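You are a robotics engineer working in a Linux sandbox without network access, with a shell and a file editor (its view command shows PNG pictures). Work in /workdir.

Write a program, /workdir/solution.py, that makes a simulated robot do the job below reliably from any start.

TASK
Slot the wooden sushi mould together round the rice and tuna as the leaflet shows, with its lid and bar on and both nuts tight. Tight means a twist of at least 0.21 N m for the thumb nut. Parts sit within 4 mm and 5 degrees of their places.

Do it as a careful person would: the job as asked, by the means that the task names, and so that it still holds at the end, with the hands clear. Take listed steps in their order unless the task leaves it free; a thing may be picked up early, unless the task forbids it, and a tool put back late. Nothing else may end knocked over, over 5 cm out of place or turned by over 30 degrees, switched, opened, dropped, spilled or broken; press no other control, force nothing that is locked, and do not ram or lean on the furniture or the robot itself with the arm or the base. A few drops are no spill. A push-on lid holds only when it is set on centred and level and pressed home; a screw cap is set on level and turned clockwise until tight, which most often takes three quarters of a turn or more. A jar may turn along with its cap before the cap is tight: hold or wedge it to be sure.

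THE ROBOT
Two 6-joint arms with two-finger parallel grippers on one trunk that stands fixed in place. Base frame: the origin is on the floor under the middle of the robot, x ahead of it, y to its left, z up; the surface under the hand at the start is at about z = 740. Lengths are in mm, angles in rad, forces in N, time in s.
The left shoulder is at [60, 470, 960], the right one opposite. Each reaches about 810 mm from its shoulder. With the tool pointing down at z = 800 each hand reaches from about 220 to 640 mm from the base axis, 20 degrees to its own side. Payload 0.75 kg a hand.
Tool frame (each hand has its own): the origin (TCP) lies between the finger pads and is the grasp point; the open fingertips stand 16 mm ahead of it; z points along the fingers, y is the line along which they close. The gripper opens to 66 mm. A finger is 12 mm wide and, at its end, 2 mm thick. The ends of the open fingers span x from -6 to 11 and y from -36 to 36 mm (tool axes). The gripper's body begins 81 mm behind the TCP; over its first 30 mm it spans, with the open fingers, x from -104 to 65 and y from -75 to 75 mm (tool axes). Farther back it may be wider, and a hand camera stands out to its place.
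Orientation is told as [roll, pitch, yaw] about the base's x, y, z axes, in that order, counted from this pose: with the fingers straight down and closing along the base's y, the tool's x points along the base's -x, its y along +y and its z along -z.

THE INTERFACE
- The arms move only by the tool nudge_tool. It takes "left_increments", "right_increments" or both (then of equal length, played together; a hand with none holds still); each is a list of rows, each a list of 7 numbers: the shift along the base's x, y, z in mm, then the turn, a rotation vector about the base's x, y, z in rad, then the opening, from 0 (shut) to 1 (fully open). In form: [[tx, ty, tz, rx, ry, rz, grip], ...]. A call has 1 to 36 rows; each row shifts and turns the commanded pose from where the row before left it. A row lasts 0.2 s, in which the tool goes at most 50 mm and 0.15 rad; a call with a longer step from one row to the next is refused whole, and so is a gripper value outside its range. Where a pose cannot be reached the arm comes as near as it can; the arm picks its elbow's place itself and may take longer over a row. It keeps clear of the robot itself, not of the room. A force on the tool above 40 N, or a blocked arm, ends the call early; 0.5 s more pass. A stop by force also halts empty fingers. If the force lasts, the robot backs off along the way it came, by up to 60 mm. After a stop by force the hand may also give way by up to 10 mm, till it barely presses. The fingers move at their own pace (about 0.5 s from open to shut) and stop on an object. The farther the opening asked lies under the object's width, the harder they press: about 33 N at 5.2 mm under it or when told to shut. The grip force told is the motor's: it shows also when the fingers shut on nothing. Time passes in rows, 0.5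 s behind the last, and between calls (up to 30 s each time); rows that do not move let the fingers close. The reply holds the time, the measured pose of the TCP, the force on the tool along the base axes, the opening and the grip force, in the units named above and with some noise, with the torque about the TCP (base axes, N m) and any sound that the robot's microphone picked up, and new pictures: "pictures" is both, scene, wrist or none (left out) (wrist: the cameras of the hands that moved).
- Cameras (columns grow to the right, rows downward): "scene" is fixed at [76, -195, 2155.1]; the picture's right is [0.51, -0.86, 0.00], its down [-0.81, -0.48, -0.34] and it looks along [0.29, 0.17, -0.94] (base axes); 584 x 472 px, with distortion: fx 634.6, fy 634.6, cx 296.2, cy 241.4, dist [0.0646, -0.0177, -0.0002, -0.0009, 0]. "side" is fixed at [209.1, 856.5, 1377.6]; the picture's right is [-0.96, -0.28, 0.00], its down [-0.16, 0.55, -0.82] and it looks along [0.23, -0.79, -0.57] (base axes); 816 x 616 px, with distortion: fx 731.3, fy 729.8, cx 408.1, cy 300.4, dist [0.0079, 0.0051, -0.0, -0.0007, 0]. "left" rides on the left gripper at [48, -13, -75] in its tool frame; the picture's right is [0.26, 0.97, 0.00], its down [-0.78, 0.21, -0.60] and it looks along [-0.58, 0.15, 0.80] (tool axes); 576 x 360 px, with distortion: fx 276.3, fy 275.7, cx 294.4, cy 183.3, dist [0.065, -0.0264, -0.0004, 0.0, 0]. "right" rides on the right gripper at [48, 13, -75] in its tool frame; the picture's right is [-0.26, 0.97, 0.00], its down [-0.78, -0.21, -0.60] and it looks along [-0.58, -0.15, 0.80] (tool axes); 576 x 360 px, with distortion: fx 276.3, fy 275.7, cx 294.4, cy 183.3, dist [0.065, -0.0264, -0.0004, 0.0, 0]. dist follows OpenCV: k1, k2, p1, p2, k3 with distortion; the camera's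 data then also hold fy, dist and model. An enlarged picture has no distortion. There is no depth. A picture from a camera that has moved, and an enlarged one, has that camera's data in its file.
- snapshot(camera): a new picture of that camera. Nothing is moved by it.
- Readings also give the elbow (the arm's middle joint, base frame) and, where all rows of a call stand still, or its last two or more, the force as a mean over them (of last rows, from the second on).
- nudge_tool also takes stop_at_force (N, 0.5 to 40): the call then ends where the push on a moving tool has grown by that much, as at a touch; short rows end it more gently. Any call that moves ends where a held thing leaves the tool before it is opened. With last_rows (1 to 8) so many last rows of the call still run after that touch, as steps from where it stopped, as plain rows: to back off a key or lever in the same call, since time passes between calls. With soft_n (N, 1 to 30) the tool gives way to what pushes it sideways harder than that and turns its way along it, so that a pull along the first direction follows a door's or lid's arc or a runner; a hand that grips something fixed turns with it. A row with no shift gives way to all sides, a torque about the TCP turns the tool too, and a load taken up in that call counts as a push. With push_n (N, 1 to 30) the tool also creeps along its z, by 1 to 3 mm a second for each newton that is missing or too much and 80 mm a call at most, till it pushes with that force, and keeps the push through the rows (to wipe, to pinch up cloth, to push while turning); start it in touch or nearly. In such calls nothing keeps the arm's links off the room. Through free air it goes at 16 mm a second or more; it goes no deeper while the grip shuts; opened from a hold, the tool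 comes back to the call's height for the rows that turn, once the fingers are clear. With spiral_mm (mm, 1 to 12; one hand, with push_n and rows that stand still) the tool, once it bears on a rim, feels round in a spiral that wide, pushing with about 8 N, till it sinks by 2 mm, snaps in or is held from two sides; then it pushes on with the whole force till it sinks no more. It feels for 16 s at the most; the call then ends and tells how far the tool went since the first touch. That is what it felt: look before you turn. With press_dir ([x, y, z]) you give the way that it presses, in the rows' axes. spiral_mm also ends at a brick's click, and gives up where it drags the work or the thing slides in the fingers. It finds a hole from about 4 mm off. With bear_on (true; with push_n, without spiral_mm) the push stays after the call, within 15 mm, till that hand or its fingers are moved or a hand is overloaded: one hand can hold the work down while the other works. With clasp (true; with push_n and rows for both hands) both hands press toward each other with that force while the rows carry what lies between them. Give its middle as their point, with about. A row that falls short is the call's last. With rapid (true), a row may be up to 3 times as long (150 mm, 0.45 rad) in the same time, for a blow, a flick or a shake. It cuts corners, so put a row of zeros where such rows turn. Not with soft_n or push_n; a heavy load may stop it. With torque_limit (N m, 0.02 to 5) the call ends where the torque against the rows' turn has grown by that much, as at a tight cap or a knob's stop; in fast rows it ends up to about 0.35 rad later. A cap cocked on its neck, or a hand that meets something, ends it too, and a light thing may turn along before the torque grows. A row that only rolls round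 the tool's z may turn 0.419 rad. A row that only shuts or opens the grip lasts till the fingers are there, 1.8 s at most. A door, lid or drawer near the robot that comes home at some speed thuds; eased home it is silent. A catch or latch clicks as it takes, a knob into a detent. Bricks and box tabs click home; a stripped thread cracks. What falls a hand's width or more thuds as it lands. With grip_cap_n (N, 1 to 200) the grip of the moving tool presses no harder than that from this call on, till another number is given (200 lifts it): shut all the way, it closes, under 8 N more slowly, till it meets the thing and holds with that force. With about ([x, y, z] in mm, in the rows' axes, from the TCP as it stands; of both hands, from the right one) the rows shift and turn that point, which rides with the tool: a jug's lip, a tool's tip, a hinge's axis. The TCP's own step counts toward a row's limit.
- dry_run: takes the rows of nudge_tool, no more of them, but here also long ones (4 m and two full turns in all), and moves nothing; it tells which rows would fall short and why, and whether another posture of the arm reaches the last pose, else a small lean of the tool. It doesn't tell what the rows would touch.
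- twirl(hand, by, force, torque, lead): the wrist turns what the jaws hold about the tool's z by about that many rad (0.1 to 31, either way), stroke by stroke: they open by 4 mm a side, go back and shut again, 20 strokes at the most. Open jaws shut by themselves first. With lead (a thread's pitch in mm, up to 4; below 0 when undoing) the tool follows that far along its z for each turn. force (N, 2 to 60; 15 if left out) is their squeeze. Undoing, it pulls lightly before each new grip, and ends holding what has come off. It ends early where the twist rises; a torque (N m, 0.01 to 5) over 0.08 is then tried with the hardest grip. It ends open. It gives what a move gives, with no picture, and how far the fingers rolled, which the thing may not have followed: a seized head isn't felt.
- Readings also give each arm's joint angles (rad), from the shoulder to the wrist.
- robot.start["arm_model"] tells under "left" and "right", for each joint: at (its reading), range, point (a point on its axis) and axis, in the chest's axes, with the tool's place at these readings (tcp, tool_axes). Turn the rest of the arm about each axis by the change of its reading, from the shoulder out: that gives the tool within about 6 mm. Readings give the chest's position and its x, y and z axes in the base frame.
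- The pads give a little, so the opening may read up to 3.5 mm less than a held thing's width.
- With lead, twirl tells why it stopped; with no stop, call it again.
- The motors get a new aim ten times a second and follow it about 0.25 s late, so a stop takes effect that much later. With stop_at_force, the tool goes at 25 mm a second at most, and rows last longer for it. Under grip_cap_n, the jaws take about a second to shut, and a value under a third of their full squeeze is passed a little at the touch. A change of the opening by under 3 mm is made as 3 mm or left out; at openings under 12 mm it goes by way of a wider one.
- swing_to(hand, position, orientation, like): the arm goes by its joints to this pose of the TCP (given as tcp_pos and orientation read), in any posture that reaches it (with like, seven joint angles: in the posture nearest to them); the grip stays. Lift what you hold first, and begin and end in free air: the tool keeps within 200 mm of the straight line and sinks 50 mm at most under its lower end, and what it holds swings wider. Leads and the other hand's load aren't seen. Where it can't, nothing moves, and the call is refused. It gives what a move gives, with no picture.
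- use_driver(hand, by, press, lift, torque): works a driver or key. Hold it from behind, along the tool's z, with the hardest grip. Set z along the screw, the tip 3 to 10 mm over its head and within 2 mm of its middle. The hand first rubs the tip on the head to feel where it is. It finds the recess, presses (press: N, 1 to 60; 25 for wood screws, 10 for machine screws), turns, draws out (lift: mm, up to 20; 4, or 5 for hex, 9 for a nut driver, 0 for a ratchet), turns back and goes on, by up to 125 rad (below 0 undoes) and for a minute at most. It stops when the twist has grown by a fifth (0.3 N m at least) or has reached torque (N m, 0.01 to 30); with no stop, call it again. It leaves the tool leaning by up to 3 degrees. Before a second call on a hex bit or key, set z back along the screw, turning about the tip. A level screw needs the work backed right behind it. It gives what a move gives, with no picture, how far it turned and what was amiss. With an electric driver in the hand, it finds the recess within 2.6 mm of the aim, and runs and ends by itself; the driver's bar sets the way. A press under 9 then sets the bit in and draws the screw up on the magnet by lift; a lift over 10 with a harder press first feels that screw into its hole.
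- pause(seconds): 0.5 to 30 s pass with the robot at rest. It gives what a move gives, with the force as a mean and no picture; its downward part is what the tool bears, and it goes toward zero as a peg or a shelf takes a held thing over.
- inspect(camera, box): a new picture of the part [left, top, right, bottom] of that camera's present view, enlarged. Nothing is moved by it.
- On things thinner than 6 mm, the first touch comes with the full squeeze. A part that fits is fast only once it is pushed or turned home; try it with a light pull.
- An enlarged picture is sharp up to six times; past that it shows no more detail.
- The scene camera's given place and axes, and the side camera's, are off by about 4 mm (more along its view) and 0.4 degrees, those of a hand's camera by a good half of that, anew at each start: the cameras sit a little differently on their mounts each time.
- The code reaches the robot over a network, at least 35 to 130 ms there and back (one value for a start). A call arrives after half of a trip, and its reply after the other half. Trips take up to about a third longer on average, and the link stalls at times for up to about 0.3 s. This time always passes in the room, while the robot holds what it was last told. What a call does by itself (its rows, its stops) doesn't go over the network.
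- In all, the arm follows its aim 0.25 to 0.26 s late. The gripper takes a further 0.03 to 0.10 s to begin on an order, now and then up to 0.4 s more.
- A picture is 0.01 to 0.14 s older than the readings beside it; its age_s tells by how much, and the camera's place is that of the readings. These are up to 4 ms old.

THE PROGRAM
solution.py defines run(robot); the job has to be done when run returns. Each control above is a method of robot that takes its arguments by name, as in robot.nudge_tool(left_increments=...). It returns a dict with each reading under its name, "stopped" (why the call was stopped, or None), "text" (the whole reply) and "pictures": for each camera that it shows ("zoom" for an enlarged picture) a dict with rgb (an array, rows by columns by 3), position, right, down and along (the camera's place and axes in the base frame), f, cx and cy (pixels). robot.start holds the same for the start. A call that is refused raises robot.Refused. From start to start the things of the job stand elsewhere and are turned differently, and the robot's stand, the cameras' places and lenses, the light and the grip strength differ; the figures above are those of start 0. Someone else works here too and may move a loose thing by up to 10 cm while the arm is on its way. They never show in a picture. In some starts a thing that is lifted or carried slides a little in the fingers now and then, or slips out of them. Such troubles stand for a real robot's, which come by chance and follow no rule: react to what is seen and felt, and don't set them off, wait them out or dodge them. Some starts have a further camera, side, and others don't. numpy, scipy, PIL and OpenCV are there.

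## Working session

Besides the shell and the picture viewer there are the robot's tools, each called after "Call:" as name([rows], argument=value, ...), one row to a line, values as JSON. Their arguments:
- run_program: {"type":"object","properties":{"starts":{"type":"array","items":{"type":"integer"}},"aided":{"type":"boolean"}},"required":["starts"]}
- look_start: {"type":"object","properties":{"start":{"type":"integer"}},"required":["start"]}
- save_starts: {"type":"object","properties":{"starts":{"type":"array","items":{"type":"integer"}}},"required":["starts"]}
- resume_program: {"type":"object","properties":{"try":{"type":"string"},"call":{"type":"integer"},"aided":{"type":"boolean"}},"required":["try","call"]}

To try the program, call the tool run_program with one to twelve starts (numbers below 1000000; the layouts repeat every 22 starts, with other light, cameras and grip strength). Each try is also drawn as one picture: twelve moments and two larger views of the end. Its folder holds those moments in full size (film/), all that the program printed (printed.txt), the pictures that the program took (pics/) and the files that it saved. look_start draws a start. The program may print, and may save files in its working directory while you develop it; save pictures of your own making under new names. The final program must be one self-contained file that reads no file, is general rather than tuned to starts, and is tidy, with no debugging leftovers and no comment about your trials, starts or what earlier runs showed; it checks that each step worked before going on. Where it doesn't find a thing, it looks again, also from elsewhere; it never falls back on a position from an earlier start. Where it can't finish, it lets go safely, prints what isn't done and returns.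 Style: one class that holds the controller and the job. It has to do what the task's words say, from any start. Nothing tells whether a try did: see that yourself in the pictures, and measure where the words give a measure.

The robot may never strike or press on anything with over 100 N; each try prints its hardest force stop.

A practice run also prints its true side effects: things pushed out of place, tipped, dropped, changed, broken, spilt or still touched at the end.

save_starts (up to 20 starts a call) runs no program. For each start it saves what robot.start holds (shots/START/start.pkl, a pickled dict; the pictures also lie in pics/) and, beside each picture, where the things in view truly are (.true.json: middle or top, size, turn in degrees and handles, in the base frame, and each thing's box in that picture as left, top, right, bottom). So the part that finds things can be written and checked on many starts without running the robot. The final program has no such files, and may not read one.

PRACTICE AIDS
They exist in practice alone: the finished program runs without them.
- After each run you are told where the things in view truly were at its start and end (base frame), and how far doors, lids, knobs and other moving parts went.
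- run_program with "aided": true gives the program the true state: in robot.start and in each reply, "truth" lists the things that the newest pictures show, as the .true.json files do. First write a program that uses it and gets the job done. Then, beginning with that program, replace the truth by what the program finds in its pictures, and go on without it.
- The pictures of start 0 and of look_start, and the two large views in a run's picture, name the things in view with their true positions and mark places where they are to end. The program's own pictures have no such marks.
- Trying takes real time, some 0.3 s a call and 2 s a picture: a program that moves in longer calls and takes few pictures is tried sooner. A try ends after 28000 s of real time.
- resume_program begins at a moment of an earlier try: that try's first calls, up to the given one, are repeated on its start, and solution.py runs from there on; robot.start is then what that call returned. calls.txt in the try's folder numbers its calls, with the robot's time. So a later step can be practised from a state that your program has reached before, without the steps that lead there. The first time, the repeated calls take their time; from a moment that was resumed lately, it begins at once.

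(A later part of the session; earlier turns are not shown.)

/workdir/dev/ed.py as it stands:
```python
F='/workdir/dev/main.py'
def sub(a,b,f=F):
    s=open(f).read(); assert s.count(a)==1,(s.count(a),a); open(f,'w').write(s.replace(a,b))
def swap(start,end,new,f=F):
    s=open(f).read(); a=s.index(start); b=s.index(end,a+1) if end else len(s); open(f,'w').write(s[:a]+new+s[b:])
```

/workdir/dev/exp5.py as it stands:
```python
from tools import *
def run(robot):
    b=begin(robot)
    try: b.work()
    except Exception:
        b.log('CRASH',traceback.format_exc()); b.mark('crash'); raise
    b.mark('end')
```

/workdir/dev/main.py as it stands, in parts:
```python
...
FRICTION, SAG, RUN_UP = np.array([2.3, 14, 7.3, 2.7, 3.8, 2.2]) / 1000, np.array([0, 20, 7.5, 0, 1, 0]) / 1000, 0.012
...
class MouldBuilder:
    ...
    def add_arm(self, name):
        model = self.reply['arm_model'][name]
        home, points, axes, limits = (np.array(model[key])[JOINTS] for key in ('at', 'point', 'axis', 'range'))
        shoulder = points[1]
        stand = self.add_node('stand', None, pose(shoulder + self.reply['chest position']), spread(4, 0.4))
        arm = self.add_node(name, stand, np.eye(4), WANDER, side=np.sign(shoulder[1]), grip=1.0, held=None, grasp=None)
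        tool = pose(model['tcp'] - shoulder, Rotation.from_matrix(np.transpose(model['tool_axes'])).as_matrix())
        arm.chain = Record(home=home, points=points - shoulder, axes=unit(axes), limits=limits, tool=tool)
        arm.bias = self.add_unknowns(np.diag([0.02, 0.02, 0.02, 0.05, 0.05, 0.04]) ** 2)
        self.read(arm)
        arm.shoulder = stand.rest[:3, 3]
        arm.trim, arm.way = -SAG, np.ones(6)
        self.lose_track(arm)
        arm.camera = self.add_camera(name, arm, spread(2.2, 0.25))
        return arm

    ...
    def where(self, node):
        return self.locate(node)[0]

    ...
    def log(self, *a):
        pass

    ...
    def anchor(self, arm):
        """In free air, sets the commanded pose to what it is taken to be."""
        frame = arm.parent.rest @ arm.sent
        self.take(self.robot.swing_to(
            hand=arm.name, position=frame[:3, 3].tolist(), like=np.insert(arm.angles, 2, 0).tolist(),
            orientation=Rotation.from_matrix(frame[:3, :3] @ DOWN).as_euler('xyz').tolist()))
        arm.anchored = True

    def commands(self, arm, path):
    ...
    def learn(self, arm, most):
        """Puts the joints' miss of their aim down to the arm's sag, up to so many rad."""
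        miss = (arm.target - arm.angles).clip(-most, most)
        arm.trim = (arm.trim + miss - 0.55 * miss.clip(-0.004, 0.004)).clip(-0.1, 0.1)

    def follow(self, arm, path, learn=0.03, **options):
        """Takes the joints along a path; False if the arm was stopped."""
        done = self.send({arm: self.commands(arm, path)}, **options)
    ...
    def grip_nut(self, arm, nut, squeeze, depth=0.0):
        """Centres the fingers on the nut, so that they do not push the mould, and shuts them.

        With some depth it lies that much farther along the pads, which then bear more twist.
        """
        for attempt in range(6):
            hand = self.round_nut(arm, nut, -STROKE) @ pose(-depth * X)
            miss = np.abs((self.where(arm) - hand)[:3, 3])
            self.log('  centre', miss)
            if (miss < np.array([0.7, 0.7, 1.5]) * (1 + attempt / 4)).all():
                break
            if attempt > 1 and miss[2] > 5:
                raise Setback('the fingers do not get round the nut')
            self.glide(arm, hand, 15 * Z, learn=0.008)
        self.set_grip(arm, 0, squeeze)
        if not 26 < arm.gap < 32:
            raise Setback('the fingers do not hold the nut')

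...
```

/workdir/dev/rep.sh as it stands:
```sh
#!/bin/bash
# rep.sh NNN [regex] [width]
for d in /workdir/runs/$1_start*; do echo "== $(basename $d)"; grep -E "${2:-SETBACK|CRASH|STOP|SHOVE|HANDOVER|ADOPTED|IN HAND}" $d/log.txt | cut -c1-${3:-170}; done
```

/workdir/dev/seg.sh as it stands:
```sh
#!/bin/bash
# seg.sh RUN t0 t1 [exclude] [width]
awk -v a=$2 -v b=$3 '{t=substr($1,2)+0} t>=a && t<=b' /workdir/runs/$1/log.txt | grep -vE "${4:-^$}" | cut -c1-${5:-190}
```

```bash
cd /workdir/dev; bash seg.sh 052_start235 1640 1830 'pic|twist' 200; echo; bash seg.sh 052_start237 1900 2040 'pic|twist' 200; echo; bash seg.sh 052_start239 870 910 'pic|twist' 200
```

```text
[1643]   centre [0.4 0.2 0.2]
[1658] STROKE 6 False -2.69 28.5 0.09 [1.4, -1.5, 4.1] [126.1  -0.3 130.5]
[1661] travel left [269.5 106.2 908. ] room 24 try 1 
[1670]   over [126.3  -0.2 112.4] ERR[ 0.2 -0.1 -0. ] yaw 0.2 tilt 0.0/0 ERR[0.1 0.2 2.3] yaw -73.8 tilt 0.7/0
[1670]   centre [ 1.2  0.9 34. ]
[1674]   centre [0.4 1.  0.8]
[1678]   centre [1.4 1.2 0.4]
[1681]   centre [0.2 0.8 0.9]
[1685] STOP stopped in row 4 (left hand): the torque grew by the amount asked; the commanded pose is now the measured one [] [28.7, 66.0] []
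[1685] STROKE 7 True 2.47 28.7 0.28 [1.7, -0.9, 2.2] [126.4   0.2 132.6]
[1688] travel left [269.7 106.1 908. ] room 26 try 1 
[1690]   over [126.3  -0.3 112. ] ERR[-0.   0.2 -0. ] yaw 0.3 tilt 0.0/0 ERR[0.9 0.2 1.9] yaw -66.4 tilt 0.8/0
[1690]   centre [ 0.9  0.3 29.2]
[1694]   centre [0.8 3.1 6.9]
[1697]   centre [1.2 1.9 5.8]
[1697] SETBACK the fingers do not get round the nut
[1697] MARK setback0 call 916
[1702] travel left [  70.  190. 1010.] room 26 try 1 
[1709] travel right [  70. -190. 1010.] room 26 try 1 
[1717] MARK ready call 922
[1717] travel right [ 403.5 -228.1  984.9] room 26 try 1 
[1727] travel left [269.3 106.4 907.9] room 26 try 1 
[1736]   over [126.3  -0.3 111.8] ERR[-0.1  0.1 -0.1] yaw 0.3 tilt 0.0/0 ERR[0.9 0.2 1.8] yaw -66.4 tilt 0.8/0
[1736]   centre [ 1.4  0.8 30.1]
[1740]   centre [1.1 0.9 0.7]
[1743]   centre [0.4 1.2 0.1]
[1746]   centre [0.1 0.6 0.5]
[1750] STOP stopped in row 3 (left hand): the torque grew by the amount asked; the commanded pose is now the measured one [] [28.6, 66.0] []
[1750] STROKE 0 True 2.44 28.6 0.17 [1.9, -1.6, 1.1] [126.7   0.1 131.6]
[1753] travel left [269.4 106.4 907.9] room 26 try 1 
[1756]   over [126.3  -0.3 112. ] ERR[ 0.8 -1.1  0. ] yaw 0.4 tilt 0.0/0 ERR[-0.2  1.2  2. ] yaw -66.4 tilt 0.8/0
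[1756]   centre [ 0.8  0.1 28.4]
[1759]   centre [2.5 4.5 8.4]
[1763]   centre [1.5 1.6 5.7]
[1763] SETBACK the fingers do not get round the nut
[1763] MARK setback1 call 942
[1767] travel left [  70.  190. 1010.] room 26 try 1 
[1774] travel right [  70. -190. 1010.] room 26 try 1 
[1782] MARK ready call 948
[1782] travel right [ 403.4 -228.1  984.9] room 26 try 1 
[1792] travel left [269.1 106.4 907.9] room 26 try 1 
[1801]   over [126.3  -0.3 111.9] ERR[ 0.2  0.1 -0. ] yaw 0.4 tilt 0.0/0 ERR[-0.3  1.2  1.8] yaw -66.2 tilt 0.9/0
[1801]   centre [ 0.7  0.3 31.8]
[1805]   centre [0.5 0.8 2.6]
[1808]   centre [0.  0.4 0.9]
[1812] STOP stopped in row 3 (left hand): the torque grew by the amount asked; the commanded pose is now the measured one [] [28.7, 66.0] []
[1812] STROKE 0 True 2.43 28.7 0.06 [-0.3, 0.3, 0.5] [127.8  -0.4 132.1]
[1816] travel left [269.1 106.4 907.9] room 26 try 1 
[1818]   over [126.2  -0.3 112. ] ERR[-0.  -0.2 -0. ] yaw 0.4 tilt 0.0/0 ERR[-0.3  1.1  1.9] yaw -66.3 tilt 0.9/0
[1818]   centre [ 1.   0.1 29. ]
[1822]   centre [1.4 3.9 6.6]
[1825]   centre [1.  2.1 3.8]
[1828]   centre [0.3 1.  1.6]

[1905] STROKE 4 False -2.69 28.5 0.01 [1.5, -1.5, -0.2] [125.4  -1.3 130.4]
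[1908] travel left [283.2  96.4 908. ] room 23 try 1 
[1918]   over [126.3  -0.3 114.7] ERR[ 0.1 -0.  -0. ] yaw 0.2 tilt 0.1/0 ERR[-0.4  0.2  2.7] yaw -8.5 tilt 0.6/0
[1918]   centre [ 1.5  0.1 34.1]
[1922]   centre [1.1 0.7 0.2]
[1926]   centre [0.8 0.2 0.5]
[1938] STROKE 5 False -2.7 28.5 0.03 [3.3, -5.5, 2.8] [125.3  -1.6 130.1]
[1941] travel left [283.2  96.4 908. ] room 22 try 1 
[1951]   over [126.3  -0.3 113.7] ERR[-0.  0. -0.] yaw 0.2 tilt 0.1/0 ERR[-0.3  0.2  2.7] yaw -68.0 tilt 0.7/0
[1951]   centre [ 0.9  1.2 33.9]
[1955]   centre [1.1 1.5 1.3]
[1958]   centre [1.  0.3 0.5]
[1974] STROKE 6 False -2.7 28.5 0.03 [2.2, -3.8, 0.7] [125.3  -1.7 129.8]
[1977] travel left [283.3  96.4 908. ] room 23 try 1 
[1987]   over [126.3  -0.3 113.1] ERR[-0.3  0.2 -0. ] yaw 0.3 tilt 0.1/0 ERR[0.4 0.2 3.1] yaw 52.1 tilt 0.7/0
[1987]   centre [ 1.1  1.2 33.4]
[1991]   centre [0.8 1.3 1.5]
[1994]   centre [1.4 0.3 0.1]
[1998]   centre [0.  0.5 0.3]
[2007] STOP stopped in row 19 (left hand): the held thing left the tool; the commanded pose is now the measured one [] [1.3, 66.0] []
[2007] STROKE 7 True 0.34 1.3 0.02 [-2.5, 2.9, 2.5] [136.2   3.8 127.5]
[2011] travel left [282.7  96.6 908. ] room 26 try 1 
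[2016]   SHIFTED right base [-3.8 -3.9  0.  -0.  -0.  -1.3]
[2016]   over [126.3  -0.3 113.1] ERR[-2.1  0.2  0. ] yaw 1.0 tilt 0.1/0 ERR[-1.8  0.1  3.1] yaw -80.2 tilt 0.7/0
[2016]   centre [11.5  5.2 21.8]
[2020]   centre [3.9 6.4 4.5]
[2024]   centre [3.9 5.3 4.7]
[2027]   centre [3.9 4.9 4.5]
[2030]   centre [3.4 4.9 5. ]
[2033]   centre [3.1 3.5 3.6]

[872]   RELEASED bar True [ 1.   0.2 13.9  0.1 -3.8 -0.2]
[872] travel left [418.2 199.8 985.5] room 26 try 1 
[882] travel right [ 283.5 -123.8  917.1] room 26 try 1 
[894] STOP stopped in row 12 (right hand): the force on the tool passed its limit at 45 N (the readings are from after the stop); the commanded pose is now the measured one [] [66.0, 0.0] []
[894]   press 5 [4.6 3.  2. ] [1.3, 0.2, 0.2]
[901]   press [ -0.5   5.3 -11.6] [-4.9, -5.9, 1.8]
[908]   SHIFTED left bar [-0.6 -0.1 -2.  -0.5 -0.4  0.2]
[908]   PRESSED bar True [-0.1  0.1  5.  -0.5 -2.2  0.1]
```

```bash
cd /workdir/dev; cat > e.py <<'EOF'
from ed import *
sub('''        arm.trim, arm.way = -SAG, np.ones(6)
''','''        arm.trim, arm.anchored_trim, arm.way = -SAG, -SAG, np.ones(6)
''')
sub('''        """In free air, sets the commanded pose to what it is taken to be."""
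''','''        """In free air, sets the commanded pose to what it is taken to be; the trim no longer has to make up for it."""
''')
sub('''        arm.anchored = True
''','''        arm.anchored, arm.trim = True, arm.anchored_trim
''')
sub('''miss.clip(-0.004, 0.004)).clip(-0.1, 0.1)
''','''miss.clip(-0.004, 0.004)).clip(-0.1, 0.1)
        if arm.anchored:
            arm.anchored_trim = arm.trim
''')
sub('''            miss = np.abs((self.where(arm) - hand)[:3, 3])
            self.log('  centre', miss)
            if (miss < np.array([0.7, 0.7, 1.5]) * (1 + attempt / 4)).all():
''','''            miss = (self.where(arm) - hand)[:3, 3]
            self.log('  centre', miss)
            if (np.abs(miss) < np.array([0.7, 0.7, 1.5]) * (1 + attempt / 4)).all():
''')
EOF
python e.py; cat > /workdir/solution.py <<'EOF'
import sys; sys.path.insert(0,'/workdir/dev')
from exp5 import run
EOF
```

```text
(no output)
```

Call:
run_program(starts=[235,239,241,242,243,244], aided=true)

```text
start 235: the program ran to its end; ended at 1826 s after 962 calls; force stops 0; side effects: none; picture: runs/053_start235/film.png
truly, at the start (base frame, mm): mould base middle [452.0, 20.0, 815.0], turned -90.0 degrees; rice bar middle [362.0, 354.0, 761.0], turned 153.0 degrees; tuna slice middle [494.0, 409.0, 754.0], turned 124.0 degrees; tuna slice middle [518.0, 295.0, 754.0], turned -15.0 degrees; long wall middle [392.0, -260.0, 774.0], turned -90.0 degrees; long wall middle [447.0, -260.0, 774.0], turned -90.0 degrees; end wall middle [507.0, -215.0, 774.0], turned -90.0 degrees; end wall middle [562.0, -215.0, 774.0], turned -90.0 degrees; mould lid middle [624.0, 254.0, 765.0], turned -84.0 degrees; clamp bar middle [614.0, -72.0, 756.0], turned -91.0 degrees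; thumb nut middle [529.0, -332.0, 757.0], turned 42.0 degrees; thumb nut middle [628.0, -259.0, 757.0], turned 69.0 degrees; black cutting board middle [507.0, 20.0, 748.0], turned -90.0 degrees
truly, at the end (base frame, mm): mould base middle [271.0, -22.0, 806.0], turned -90.0 degrees; rice bar middle [272.0, -20.0, 780.0], turned -90.0 degrees; tuna slice middle [272.0, -60.0, 797.0], turned 91.0 degrees; tuna slice middle [271.0, 18.0, 797.0], turned 91.0 degrees; long wall middle [240.0, -22.0, 785.0], turned 91.0 degrees; long wall middle [302.0, -21.0, 785.0], turned -89.0 degrees; end wall middle [272.0, -108.0, 785.0], turned -180.0 degrees; end wall middle [270.0, 64.0, 785.0], turned -179.0 degrees; mould lid middle [271.0, -20.0, 819.0], turned -89.0 degrees; clamp bar middle [271.0, -22.0, 843.0], turned -90.0 degrees; thumb nut middle [272.0, -148.0, 858.0], turned 128.0 degrees; thumb nut middle [270.0, 104.0, 858.0], turned 155.0 degrees
Setback: the fingers do not get round the bar.
The mould is together and both nuts are tight.

start 239: the program ran to its end; ended at 1790 s after 992 calls; force stops 0; side effects: none; picture: runs/053_start239/film.png
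truly, at the start (base frame, mm): mould base middle [452.0, 70.0, 815.0], turned -90.0 degrees; rice bar middle [342.0, 352.0, 760.0], turned -11.0 degrees; tuna slice middle [670.0, 344.0, 752.0], turned -51.0 degrees; tuna slice middle [408.0, 265.0, 754.0], turned -162.0 degrees; long wall middle [392.0, -210.0, 774.0], turned -90.0 degrees; long wall middle [447.0, -210.0, 774.0], turned -90.0 degrees; end wall middle [507.0, -165.0, 774.0], turned -90.0 degrees; end wall middle [562.0, -165.0, 774.0], turned -90.0 degrees; mould lid middle [534.0, 447.0, 765.0], turned 27.0 degrees; clamp bar middle [605.0, 43.0, 756.0], turned 112.0 degrees; thumb nut middle [641.0, -299.0, 757.0], turned -74.0 degrees; thumb nut middle [639.0, -166.0, 757.0], turned 84.0 degrees; black cutting board middle [507.0, 70.0, 748.0], turned -90.0 degrees; sushi mould leaflet middle [780.0, 70.0, 873.0], turned -90.0 degrees
truly, at the end (base frame, mm): mould base middle [278.0, -11.0, 806.0], turned -89.0 degrees; rice bar middle [279.0, -11.0, 780.0], turned 91.0 degrees; tuna slice middle [280.0, -50.0, 797.0], turned -89.0 degrees; tuna slice middle [279.0, 28.0, 797.0], turned -89.0 degrees; long wall middle [247.0, -12.0, 785.0], turned 91.0 degrees; long wall middle [309.0, -11.0, 785.0], turned -89.0 degrees; end wall middle [280.0, -97.0, 785.0], turned -179.0 degrees; end wall middle [277.0, 75.0, 785.0], turned -178.0 degrees; mould lid middle [277.0, -12.0, 819.0], turned -89.0 degrees; clamp bar middle [278.0, -11.0, 843.0], turned 91.0 degrees; thumb nut middle [276.0, 115.0, 858.0], turned 14.0 degrees; thumb nut middle [281.0, -137.0, 858.0], turned 174.0 degrees
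Setback: the tuna is not where it was.
The mould is together and both nuts are tight.

start 241: the program ran to its end; ended at 2149 s after 1101 calls; force stops 0; side effects: none; picture: runs/053_start241/film.png
truly, at the start (base frame, mm): mould base middle [442.0, 18.0, 815.0], turned 176.0 degrees; rice bar middle [368.0, 348.0, 757.0], turned 111.0 degrees; tuna slice middle [488.0, 270.0, 754.0], turned 67.0 degrees; tuna slice middle [598.0, 312.0, 754.0], turned -178.0 degrees; long wall middle [445.0, -219.0, 774.0], turned -90.0 degrees; long wall middle [500.0, -219.0, 774.0], turned -90.0 degrees; end wall middle [560.0, -174.0, 774.0], turned -90.0 degrees; end wall middle [615.0, -173.0, 774.0], turned -90.0 degrees; mould lid middle [646.0, 447.0, 765.0], turned -125.0 degrees; clamp bar middle [618.0, 62.0, 756.0], turned -90.0 degrees; thumb nut middle [702.0, -297.0, 757.0], turned 130.0 degrees; thumb nut middle [584.0, -274.0, 757.0], turned 142.0 degrees; black cutting board middle [558.0, 61.0, 748.0], turned -90.0 degrees
truly, at the end (base frame, mm): mould base middle [330.0, -27.0, 806.0], turned -89.0 degrees; rice bar middle [331.0, -27.0, 780.0], turned -89.0 degrees; tuna slice middle [330.0, 13.0, 797.0], turned -89.0 degrees; tuna slice middle [331.0, -65.0, 797.0], turned -89.0 degrees; long wall middle [226.0, 25.0, 746.0], turned 84.0 degrees; long wall middle [299.0, -27.0, 785.0], turned 91.0 degrees; end wall middle [559.0, -174.0, 774.0], turned -90.0 degrees; end wall middle [614.0, -174.0, 774.0], turned -90.0 degrees; mould lid middle [646.0, 447.0, 765.0], turned -125.0 degrees; clamp bar middle [618.0, 61.0, 756.0], turned -90.0 degrees; thumb nut middle [702.0, -297.0, 757.0], turned 130.0 degrees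; thumb nut middle [584.0, -274.0, 757.0], turned 142.0 degrees
Setback: the long wall has slipped from the fingers.
Setback: the tuna will not sit right.
Setback: the fingers have missed the tuna.
Setback: the fingers do not get round the long wall.
Setback: the fingers do not get round the long wall.
Setback: the fingers do not get round the long wall.
Setback: the fingers do not get round the long wall.
Setback: the fingers do not get round the long wall.
Setback: the long wall will not sit right.
Not done: long wall, end wall, end wall, lid, bar, nut, nut.

start 242: the program ran to its end; ended at 1739 s after 899 calls; force stops 0; side effects: none; picture: runs/053_start242/film.png
truly, at the start (base frame, mm): mould base middle [374.0, 71.0, 815.0], turned 156.0 degrees; rice bar middle [353.0, 347.0, 760.0], turned 48.0 degrees; tuna slice middle [500.0, 376.0, 754.0], turned -93.0 degrees; tuna slice middle [494.0, 268.0, 754.0], turned -93.0 degrees; long wall middle [369.0, -232.0, 774.0], turned -93.0 degrees; long wall middle [424.0, -235.0, 774.0], turned -93.0 degrees; end wall middle [486.0, -193.0, 774.0], turned -93.0 degrees; end wall middle [541.0, -195.0, 774.0], turned -93.0 degrees; mould lid middle [634.0, 404.0, 765.0], turned -41.0 degrees; clamp bar middle [558.0, 39.0, 756.0], turned -93.0 degrees; thumb nut middle [604.0, -266.0, 757.0], turned -157.0 degrees; thumb nut middle [588.0, -348.0, 757.0], turned -64.0 degrees; black cutting board middle [498.0, 42.0, 748.0], turned -93.0 degrees
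truly, at the end (base frame, mm): mould base middle [265.0, -23.0, 806.0], turned 90.0 degrees; rice bar middle [266.0, -23.0, 780.0], turned 90.0 degrees; tuna slice middle [264.0, -62.0, 797.0], turned 89.0 degrees; tuna slice middle [264.0, 16.0, 797.0], turned 89.0 degrees; long wall middle [234.0, -23.0, 785.0], turned -91.0 degrees; long wall middle [296.0, -23.0, 785.0], turned 89.0 degrees; end wall middle [264.0, -109.0, 785.0], turned 179.0 degrees; end wall middle [266.0, 63.0, 785.0], turned -180.0 degrees; mould lid middle [264.0, -23.0, 819.0], turned -91.0 degrees; clamp bar middle [265.0, -23.0, 843.0], turned -91.0 degrees; thumb nut middle [264.0, -149.0, 858.0], turned -71.0 degrees; thumb nut middle [266.0, 103.0, 858.0], turned 19.0 degrees
Setback: the rice is not where it was.
The mould is together and both nuts are tight.

start 243: the program ran to its end; ended at 1875 s after 986 calls; force stops 0; side effects: none; picture: runs/053_start243/film.png
truly, at the start (base frame, mm): mould base middle [364.0, 71.0, 815.0], turned 163.0 degrees; rice bar middle [375.0, 299.0, 761.0], turned -108.0 degrees; tuna slice middle [492.0, 354.0, 754.0], turned -90.0 degrees; tuna slice middle [492.0, 246.0, 754.0], turned -90.0 degrees; long wall middle [392.0, -260.0, 774.0], turned -90.0 degrees; long wall middle [447.0, -260.0, 774.0], turned -90.0 degrees; end wall middle [507.0, -215.0, 774.0], turned -90.0 degrees; end wall middle [562.0, -215.0, 774.0], turned -90.0 degrees; mould lid middle [609.0, 384.0, 765.0], turned -5.0 degrees; clamp bar middle [580.0, 92.0, 756.0], turned 91.0 degrees; thumb nut middle [517.0, -361.0, 757.0], turned 88.0 degrees; thumb nut middle [605.0, -390.0, 753.0], turned 39.0 degrees; black cutting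 board middle [507.0, 20.0, 748.0], turned -90.0 degrees
truly, at the end (base frame, mm): mould base middle [276.0, -24.0, 806.0], turned 90.0 degrees; rice bar middle [276.0, -24.0, 780.0], turned 89.0 degrees; tuna slice middle [274.0, -65.0, 797.0], turned 90.0 degrees; tuna slice middle [275.0, 16.0, 797.0], turned 90.0 degrees; long wall middle [245.0, -23.0, 786.0], turned 90.0 degrees; long wall middle [307.0, -24.0, 785.0], turned 90.0 degrees; end wall middle [276.0, -110.0, 786.0], turned 179.0 degrees; end wall middle [276.0, 62.0, 785.0], turned 179.0 degrees; mould lid middle [275.0, -25.0, 819.0], turned -90.0 degrees; clamp bar middle [276.0, -24.0, 843.0], turned 89.0 degrees; thumb nut middle [276.0, 102.0, 858.0], turned 173.0 degrees; thumb nut middle [275.0, -150.0, 858.0], turned 111.0 degrees
Setback: the nut is not where it was.
The mould is together and both nuts are tight.

start 244: the program ran to its end; ended at 2192 s after 1160 calls; force stops 0; side effects: none; picture: runs/053_start244/film.png
truly, at the start (base frame, mm): mould base middle [348.0, -79.0, 815.0], turned 1.0 degrees; rice bar middle [276.0, 329.0, 752.0], turned -138.0 degrees; tuna slice middle [514.0, 435.0, 749.0], turned 0.0 degrees; tuna slice middle [499.0, 289.0, 754.0], turned -56.0 degrees; long wall middle [387.0, -269.0, 774.0], turned -90.0 degrees; long wall middle [442.0, -269.0, 774.0], turned -90.0 degrees; end wall middle [502.0, -224.0, 774.0], turned -90.0 degrees; end wall middle [557.0, -224.0, 774.0], turned -90.0 degrees; mould lid middle [646.0, 331.0, 765.0], turned -14.0 degrees; clamp bar middle [562.0, 11.0, 756.0], turned -90.0 degrees; thumb nut middle [334.0, -194.0, 754.0], turned -83.0 degrees; thumb nut middle [509.0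, -377.0, 757.0], turned 58.0 degrees; black cutting board middle [502.0, 11.0, 748.0], turned -90.0 degrees
truly, at the end (base frame, mm): mould base middle [265.0, -23.0, 806.0], turned 92.0 degrees; rice bar middle [266.0, -23.0, 780.0], turned -88.0 degrees; tuna slice middle [267.0, -62.0, 797.0], turned -88.0 degrees; tuna slice middle [264.0, 14.0, 797.0], turned 92.0 degrees; long wall middle [234.0, -24.0, 785.0], turned 92.0 degrees; long wall middle [296.0, -22.0, 785.0], turned 92.0 degrees; end wall middle [268.0, -109.0, 785.0], turned -178.0 degrees; end wall middle [262.0, 63.0, 785.0], turned -179.0 degrees; mould lid middle [265.0, -23.0, 819.0], turned -88.0 degrees; clamp bar middle [265.0, -23.0, 843.0], turned -88.0 degrees; thumb nut middle [269.0, -149.0, 858.0], turned -119.0 degrees; thumb nut middle [261.0, 103.0, 858.0], turned 145.0 degrees
Setback: the tuna is not where it was.
Setback: the fingers do not get round the tuna.
The mould is together and both nuts are tight.
```

```bash
cd /workdir; cp dev/clean_v046.py solution.py; cd dev; bash rep.sh 053 "SETBACK|CRASH|passed its|SHOVE|HANDOVER|ADOPTED|IN HAND|RISEN|TWIST" 130; for d in ../runs/053_start*; do awk '/STROKE.*True/{p=1} p&&/centre/{printf "%s", substr($0,index($0,"centre")+6)} /TWIST/{p=0; print ""}' $d/log.txt; done
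```

```text
== 053_start235
[853] SETBACK the fingers do not get round the bar
[1383] TWIST 0.41
[1802] TWIST 0.37
== 053_start239
[294] SETBACK the tuna is not where it was
[1391] TWIST 0.34
[1767] TWIST 0.34
== 053_start241
[477] SETBACK the long wall has slipped from the fingers
[779] SETBACK the tuna will not sit right
[820] ADOPTED tuna
[873] SETBACK the fingers have missed the tuna
[1030] SHOVE long wall left [223.    9.3 771.5] [ 0.  0. -1.] [ 9.1 33.8  0. ] [-24.8   2.8   0.1]
[1292] SHOVE long wall left [221.8  18.4 771.7] [ 0.  0. -1.] [ 9.1 33.8  0. ] [-24.8   2.8   0.1]
[1409] SHOVE long wall right [ 222.7 -103.6  756.6] [ 0.  0. -1.] [ 0. 35.  0.] [-24.8   2.8  -0.1]
[1451] SETBACK the fingers do not get round the long wall
[1525] SHOVE long wall left [222.6 143.9 756.1] [ 0.  0. -1.] [ -0. -35.   0.] [-24.8   2.8   0. ]
[1568] SETBACK the fingers do not get round the long wall
[1641] SHOVE long wall left [222.6 143.9 756. ] [ 0.  0. -1.] [ -0. -35.   0.] [-24.8   2.8   0. ]
[1684] SETBACK the fingers do not get round the long wall
[1761] SHOVE long wall left [223.2  23.8 772. ] [ 0.  0. -1.] [ 4.6 34.7  0. ] [-24.8   2.8  -0.1]
[1889] SHOVE long wall left [223.7 148.4 756. ] [ 0.  0. -1.] [ -0. -35.   0.] [-24.8   2.9   0. ]
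[1932] SETBACK the fingers do not get round the long wall
[2002] SHOVE long wall right [ 213.5 -100.   755.6] [-0.1  0.  -1. ] [ 4.6 34.7  0. ] [-24.8   2.9  -0. ]
[2068] SETBACK the fingers do not get round the long wall
[2128] SETBACK the long wall will not sit right
== 053_start242
[194] SETBACK the rice is not where it was
[1323] TWIST 0.37
[1714] TWIST 0.37
== 053_start243
[1045] SETBACK the nut is not where it was
[1469] TWIST 0.33
[1851] TWIST 0.37
== 053_start244
[366] SETBACK the tuna is not where it was
[474] SETBACK the fingers do not get round the tuna
[597] SHOVE tuna left [565.4 412.  766.8] [ 0.  0. -1.] [-32.3  13.4   0. ] [ 0.1 -0.1  5.5]
[1307] HANDOVER [ 0.   0.  19.7] 0.0 [[ -0.    0.7  -0.7]
[1745] TWIST 0.36
[2169] TWIST 0.35
 [ 1.  -0.1 29. ] [ 0.3 -0.3  1. ]
 [-1.1 -1.1 28.9] [ 0.2 -2.  -1.2] [1.  0.  0.4]
 [-0.8  0.1 28.8] [ 0.5 -0.4 -0.7]
 [-1.6  0.9 28.9] [ 0.2 -0.1  0.4]
 [ 1.  -2.1 28.2] [ 0.5 -0.1 -0. ]
 [-2.5 -1.  27.6] [ 1.6  0.6 -0.6] [ 0.5  0.2 -0.5]
 [-0.6  0.1 28.5] [0.8 0.3 0.2]
 [-2.   0.8 28.3] [ 0.5 -0.6 -1. ]
 [ 2.  -1.2 28.2] [ 0.   0.4 -1.1]
 [-2.1  1.1 28.2] [ 0.2 -0.5 -0.9]
```

```bash
cd /workdir; ls; ls dev; wc -l solution.py dev/main.py; ls runs | tail -30; diff solution.py dev/clean_v046.py && echo same
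```

```text
dev
pics
runs
shots
solution.py
start0
__pycache__
calls.py
clean_v042.py
clean_v046.py
dimfit.py
e.py
ed.py
exp1.py
exp2.py
exp3.py
exp5.py
exp9.py
fingerfit.py
fingerfit2.py
geom.py
head.py
kin.py
layouts.py
main.py
main_041_backup.py
main_v042.py
main_v045.py
main_v046.py
mont.py
offl1.py
offl2.py
regress.py
rep.sh
seg.sh
strip.py
tools.py
tune.py
util.py
  2243 solution.py
  2314 dev/main.py
  4557 total
047_start222
047_start223
047_start224
047_start225
047_start226
047_start227
047_start228
047_start229
047_start230
047_start231
047_start232
047_start233
048_start228
049_start228
050_start228
051_start228
052_start228
052_start234
052_start235
052_start236
052_start237
052_start238
052_start239
052_start240
053_start235
053_start239
053_start241
053_start242
053_start243
053_start244
same
```

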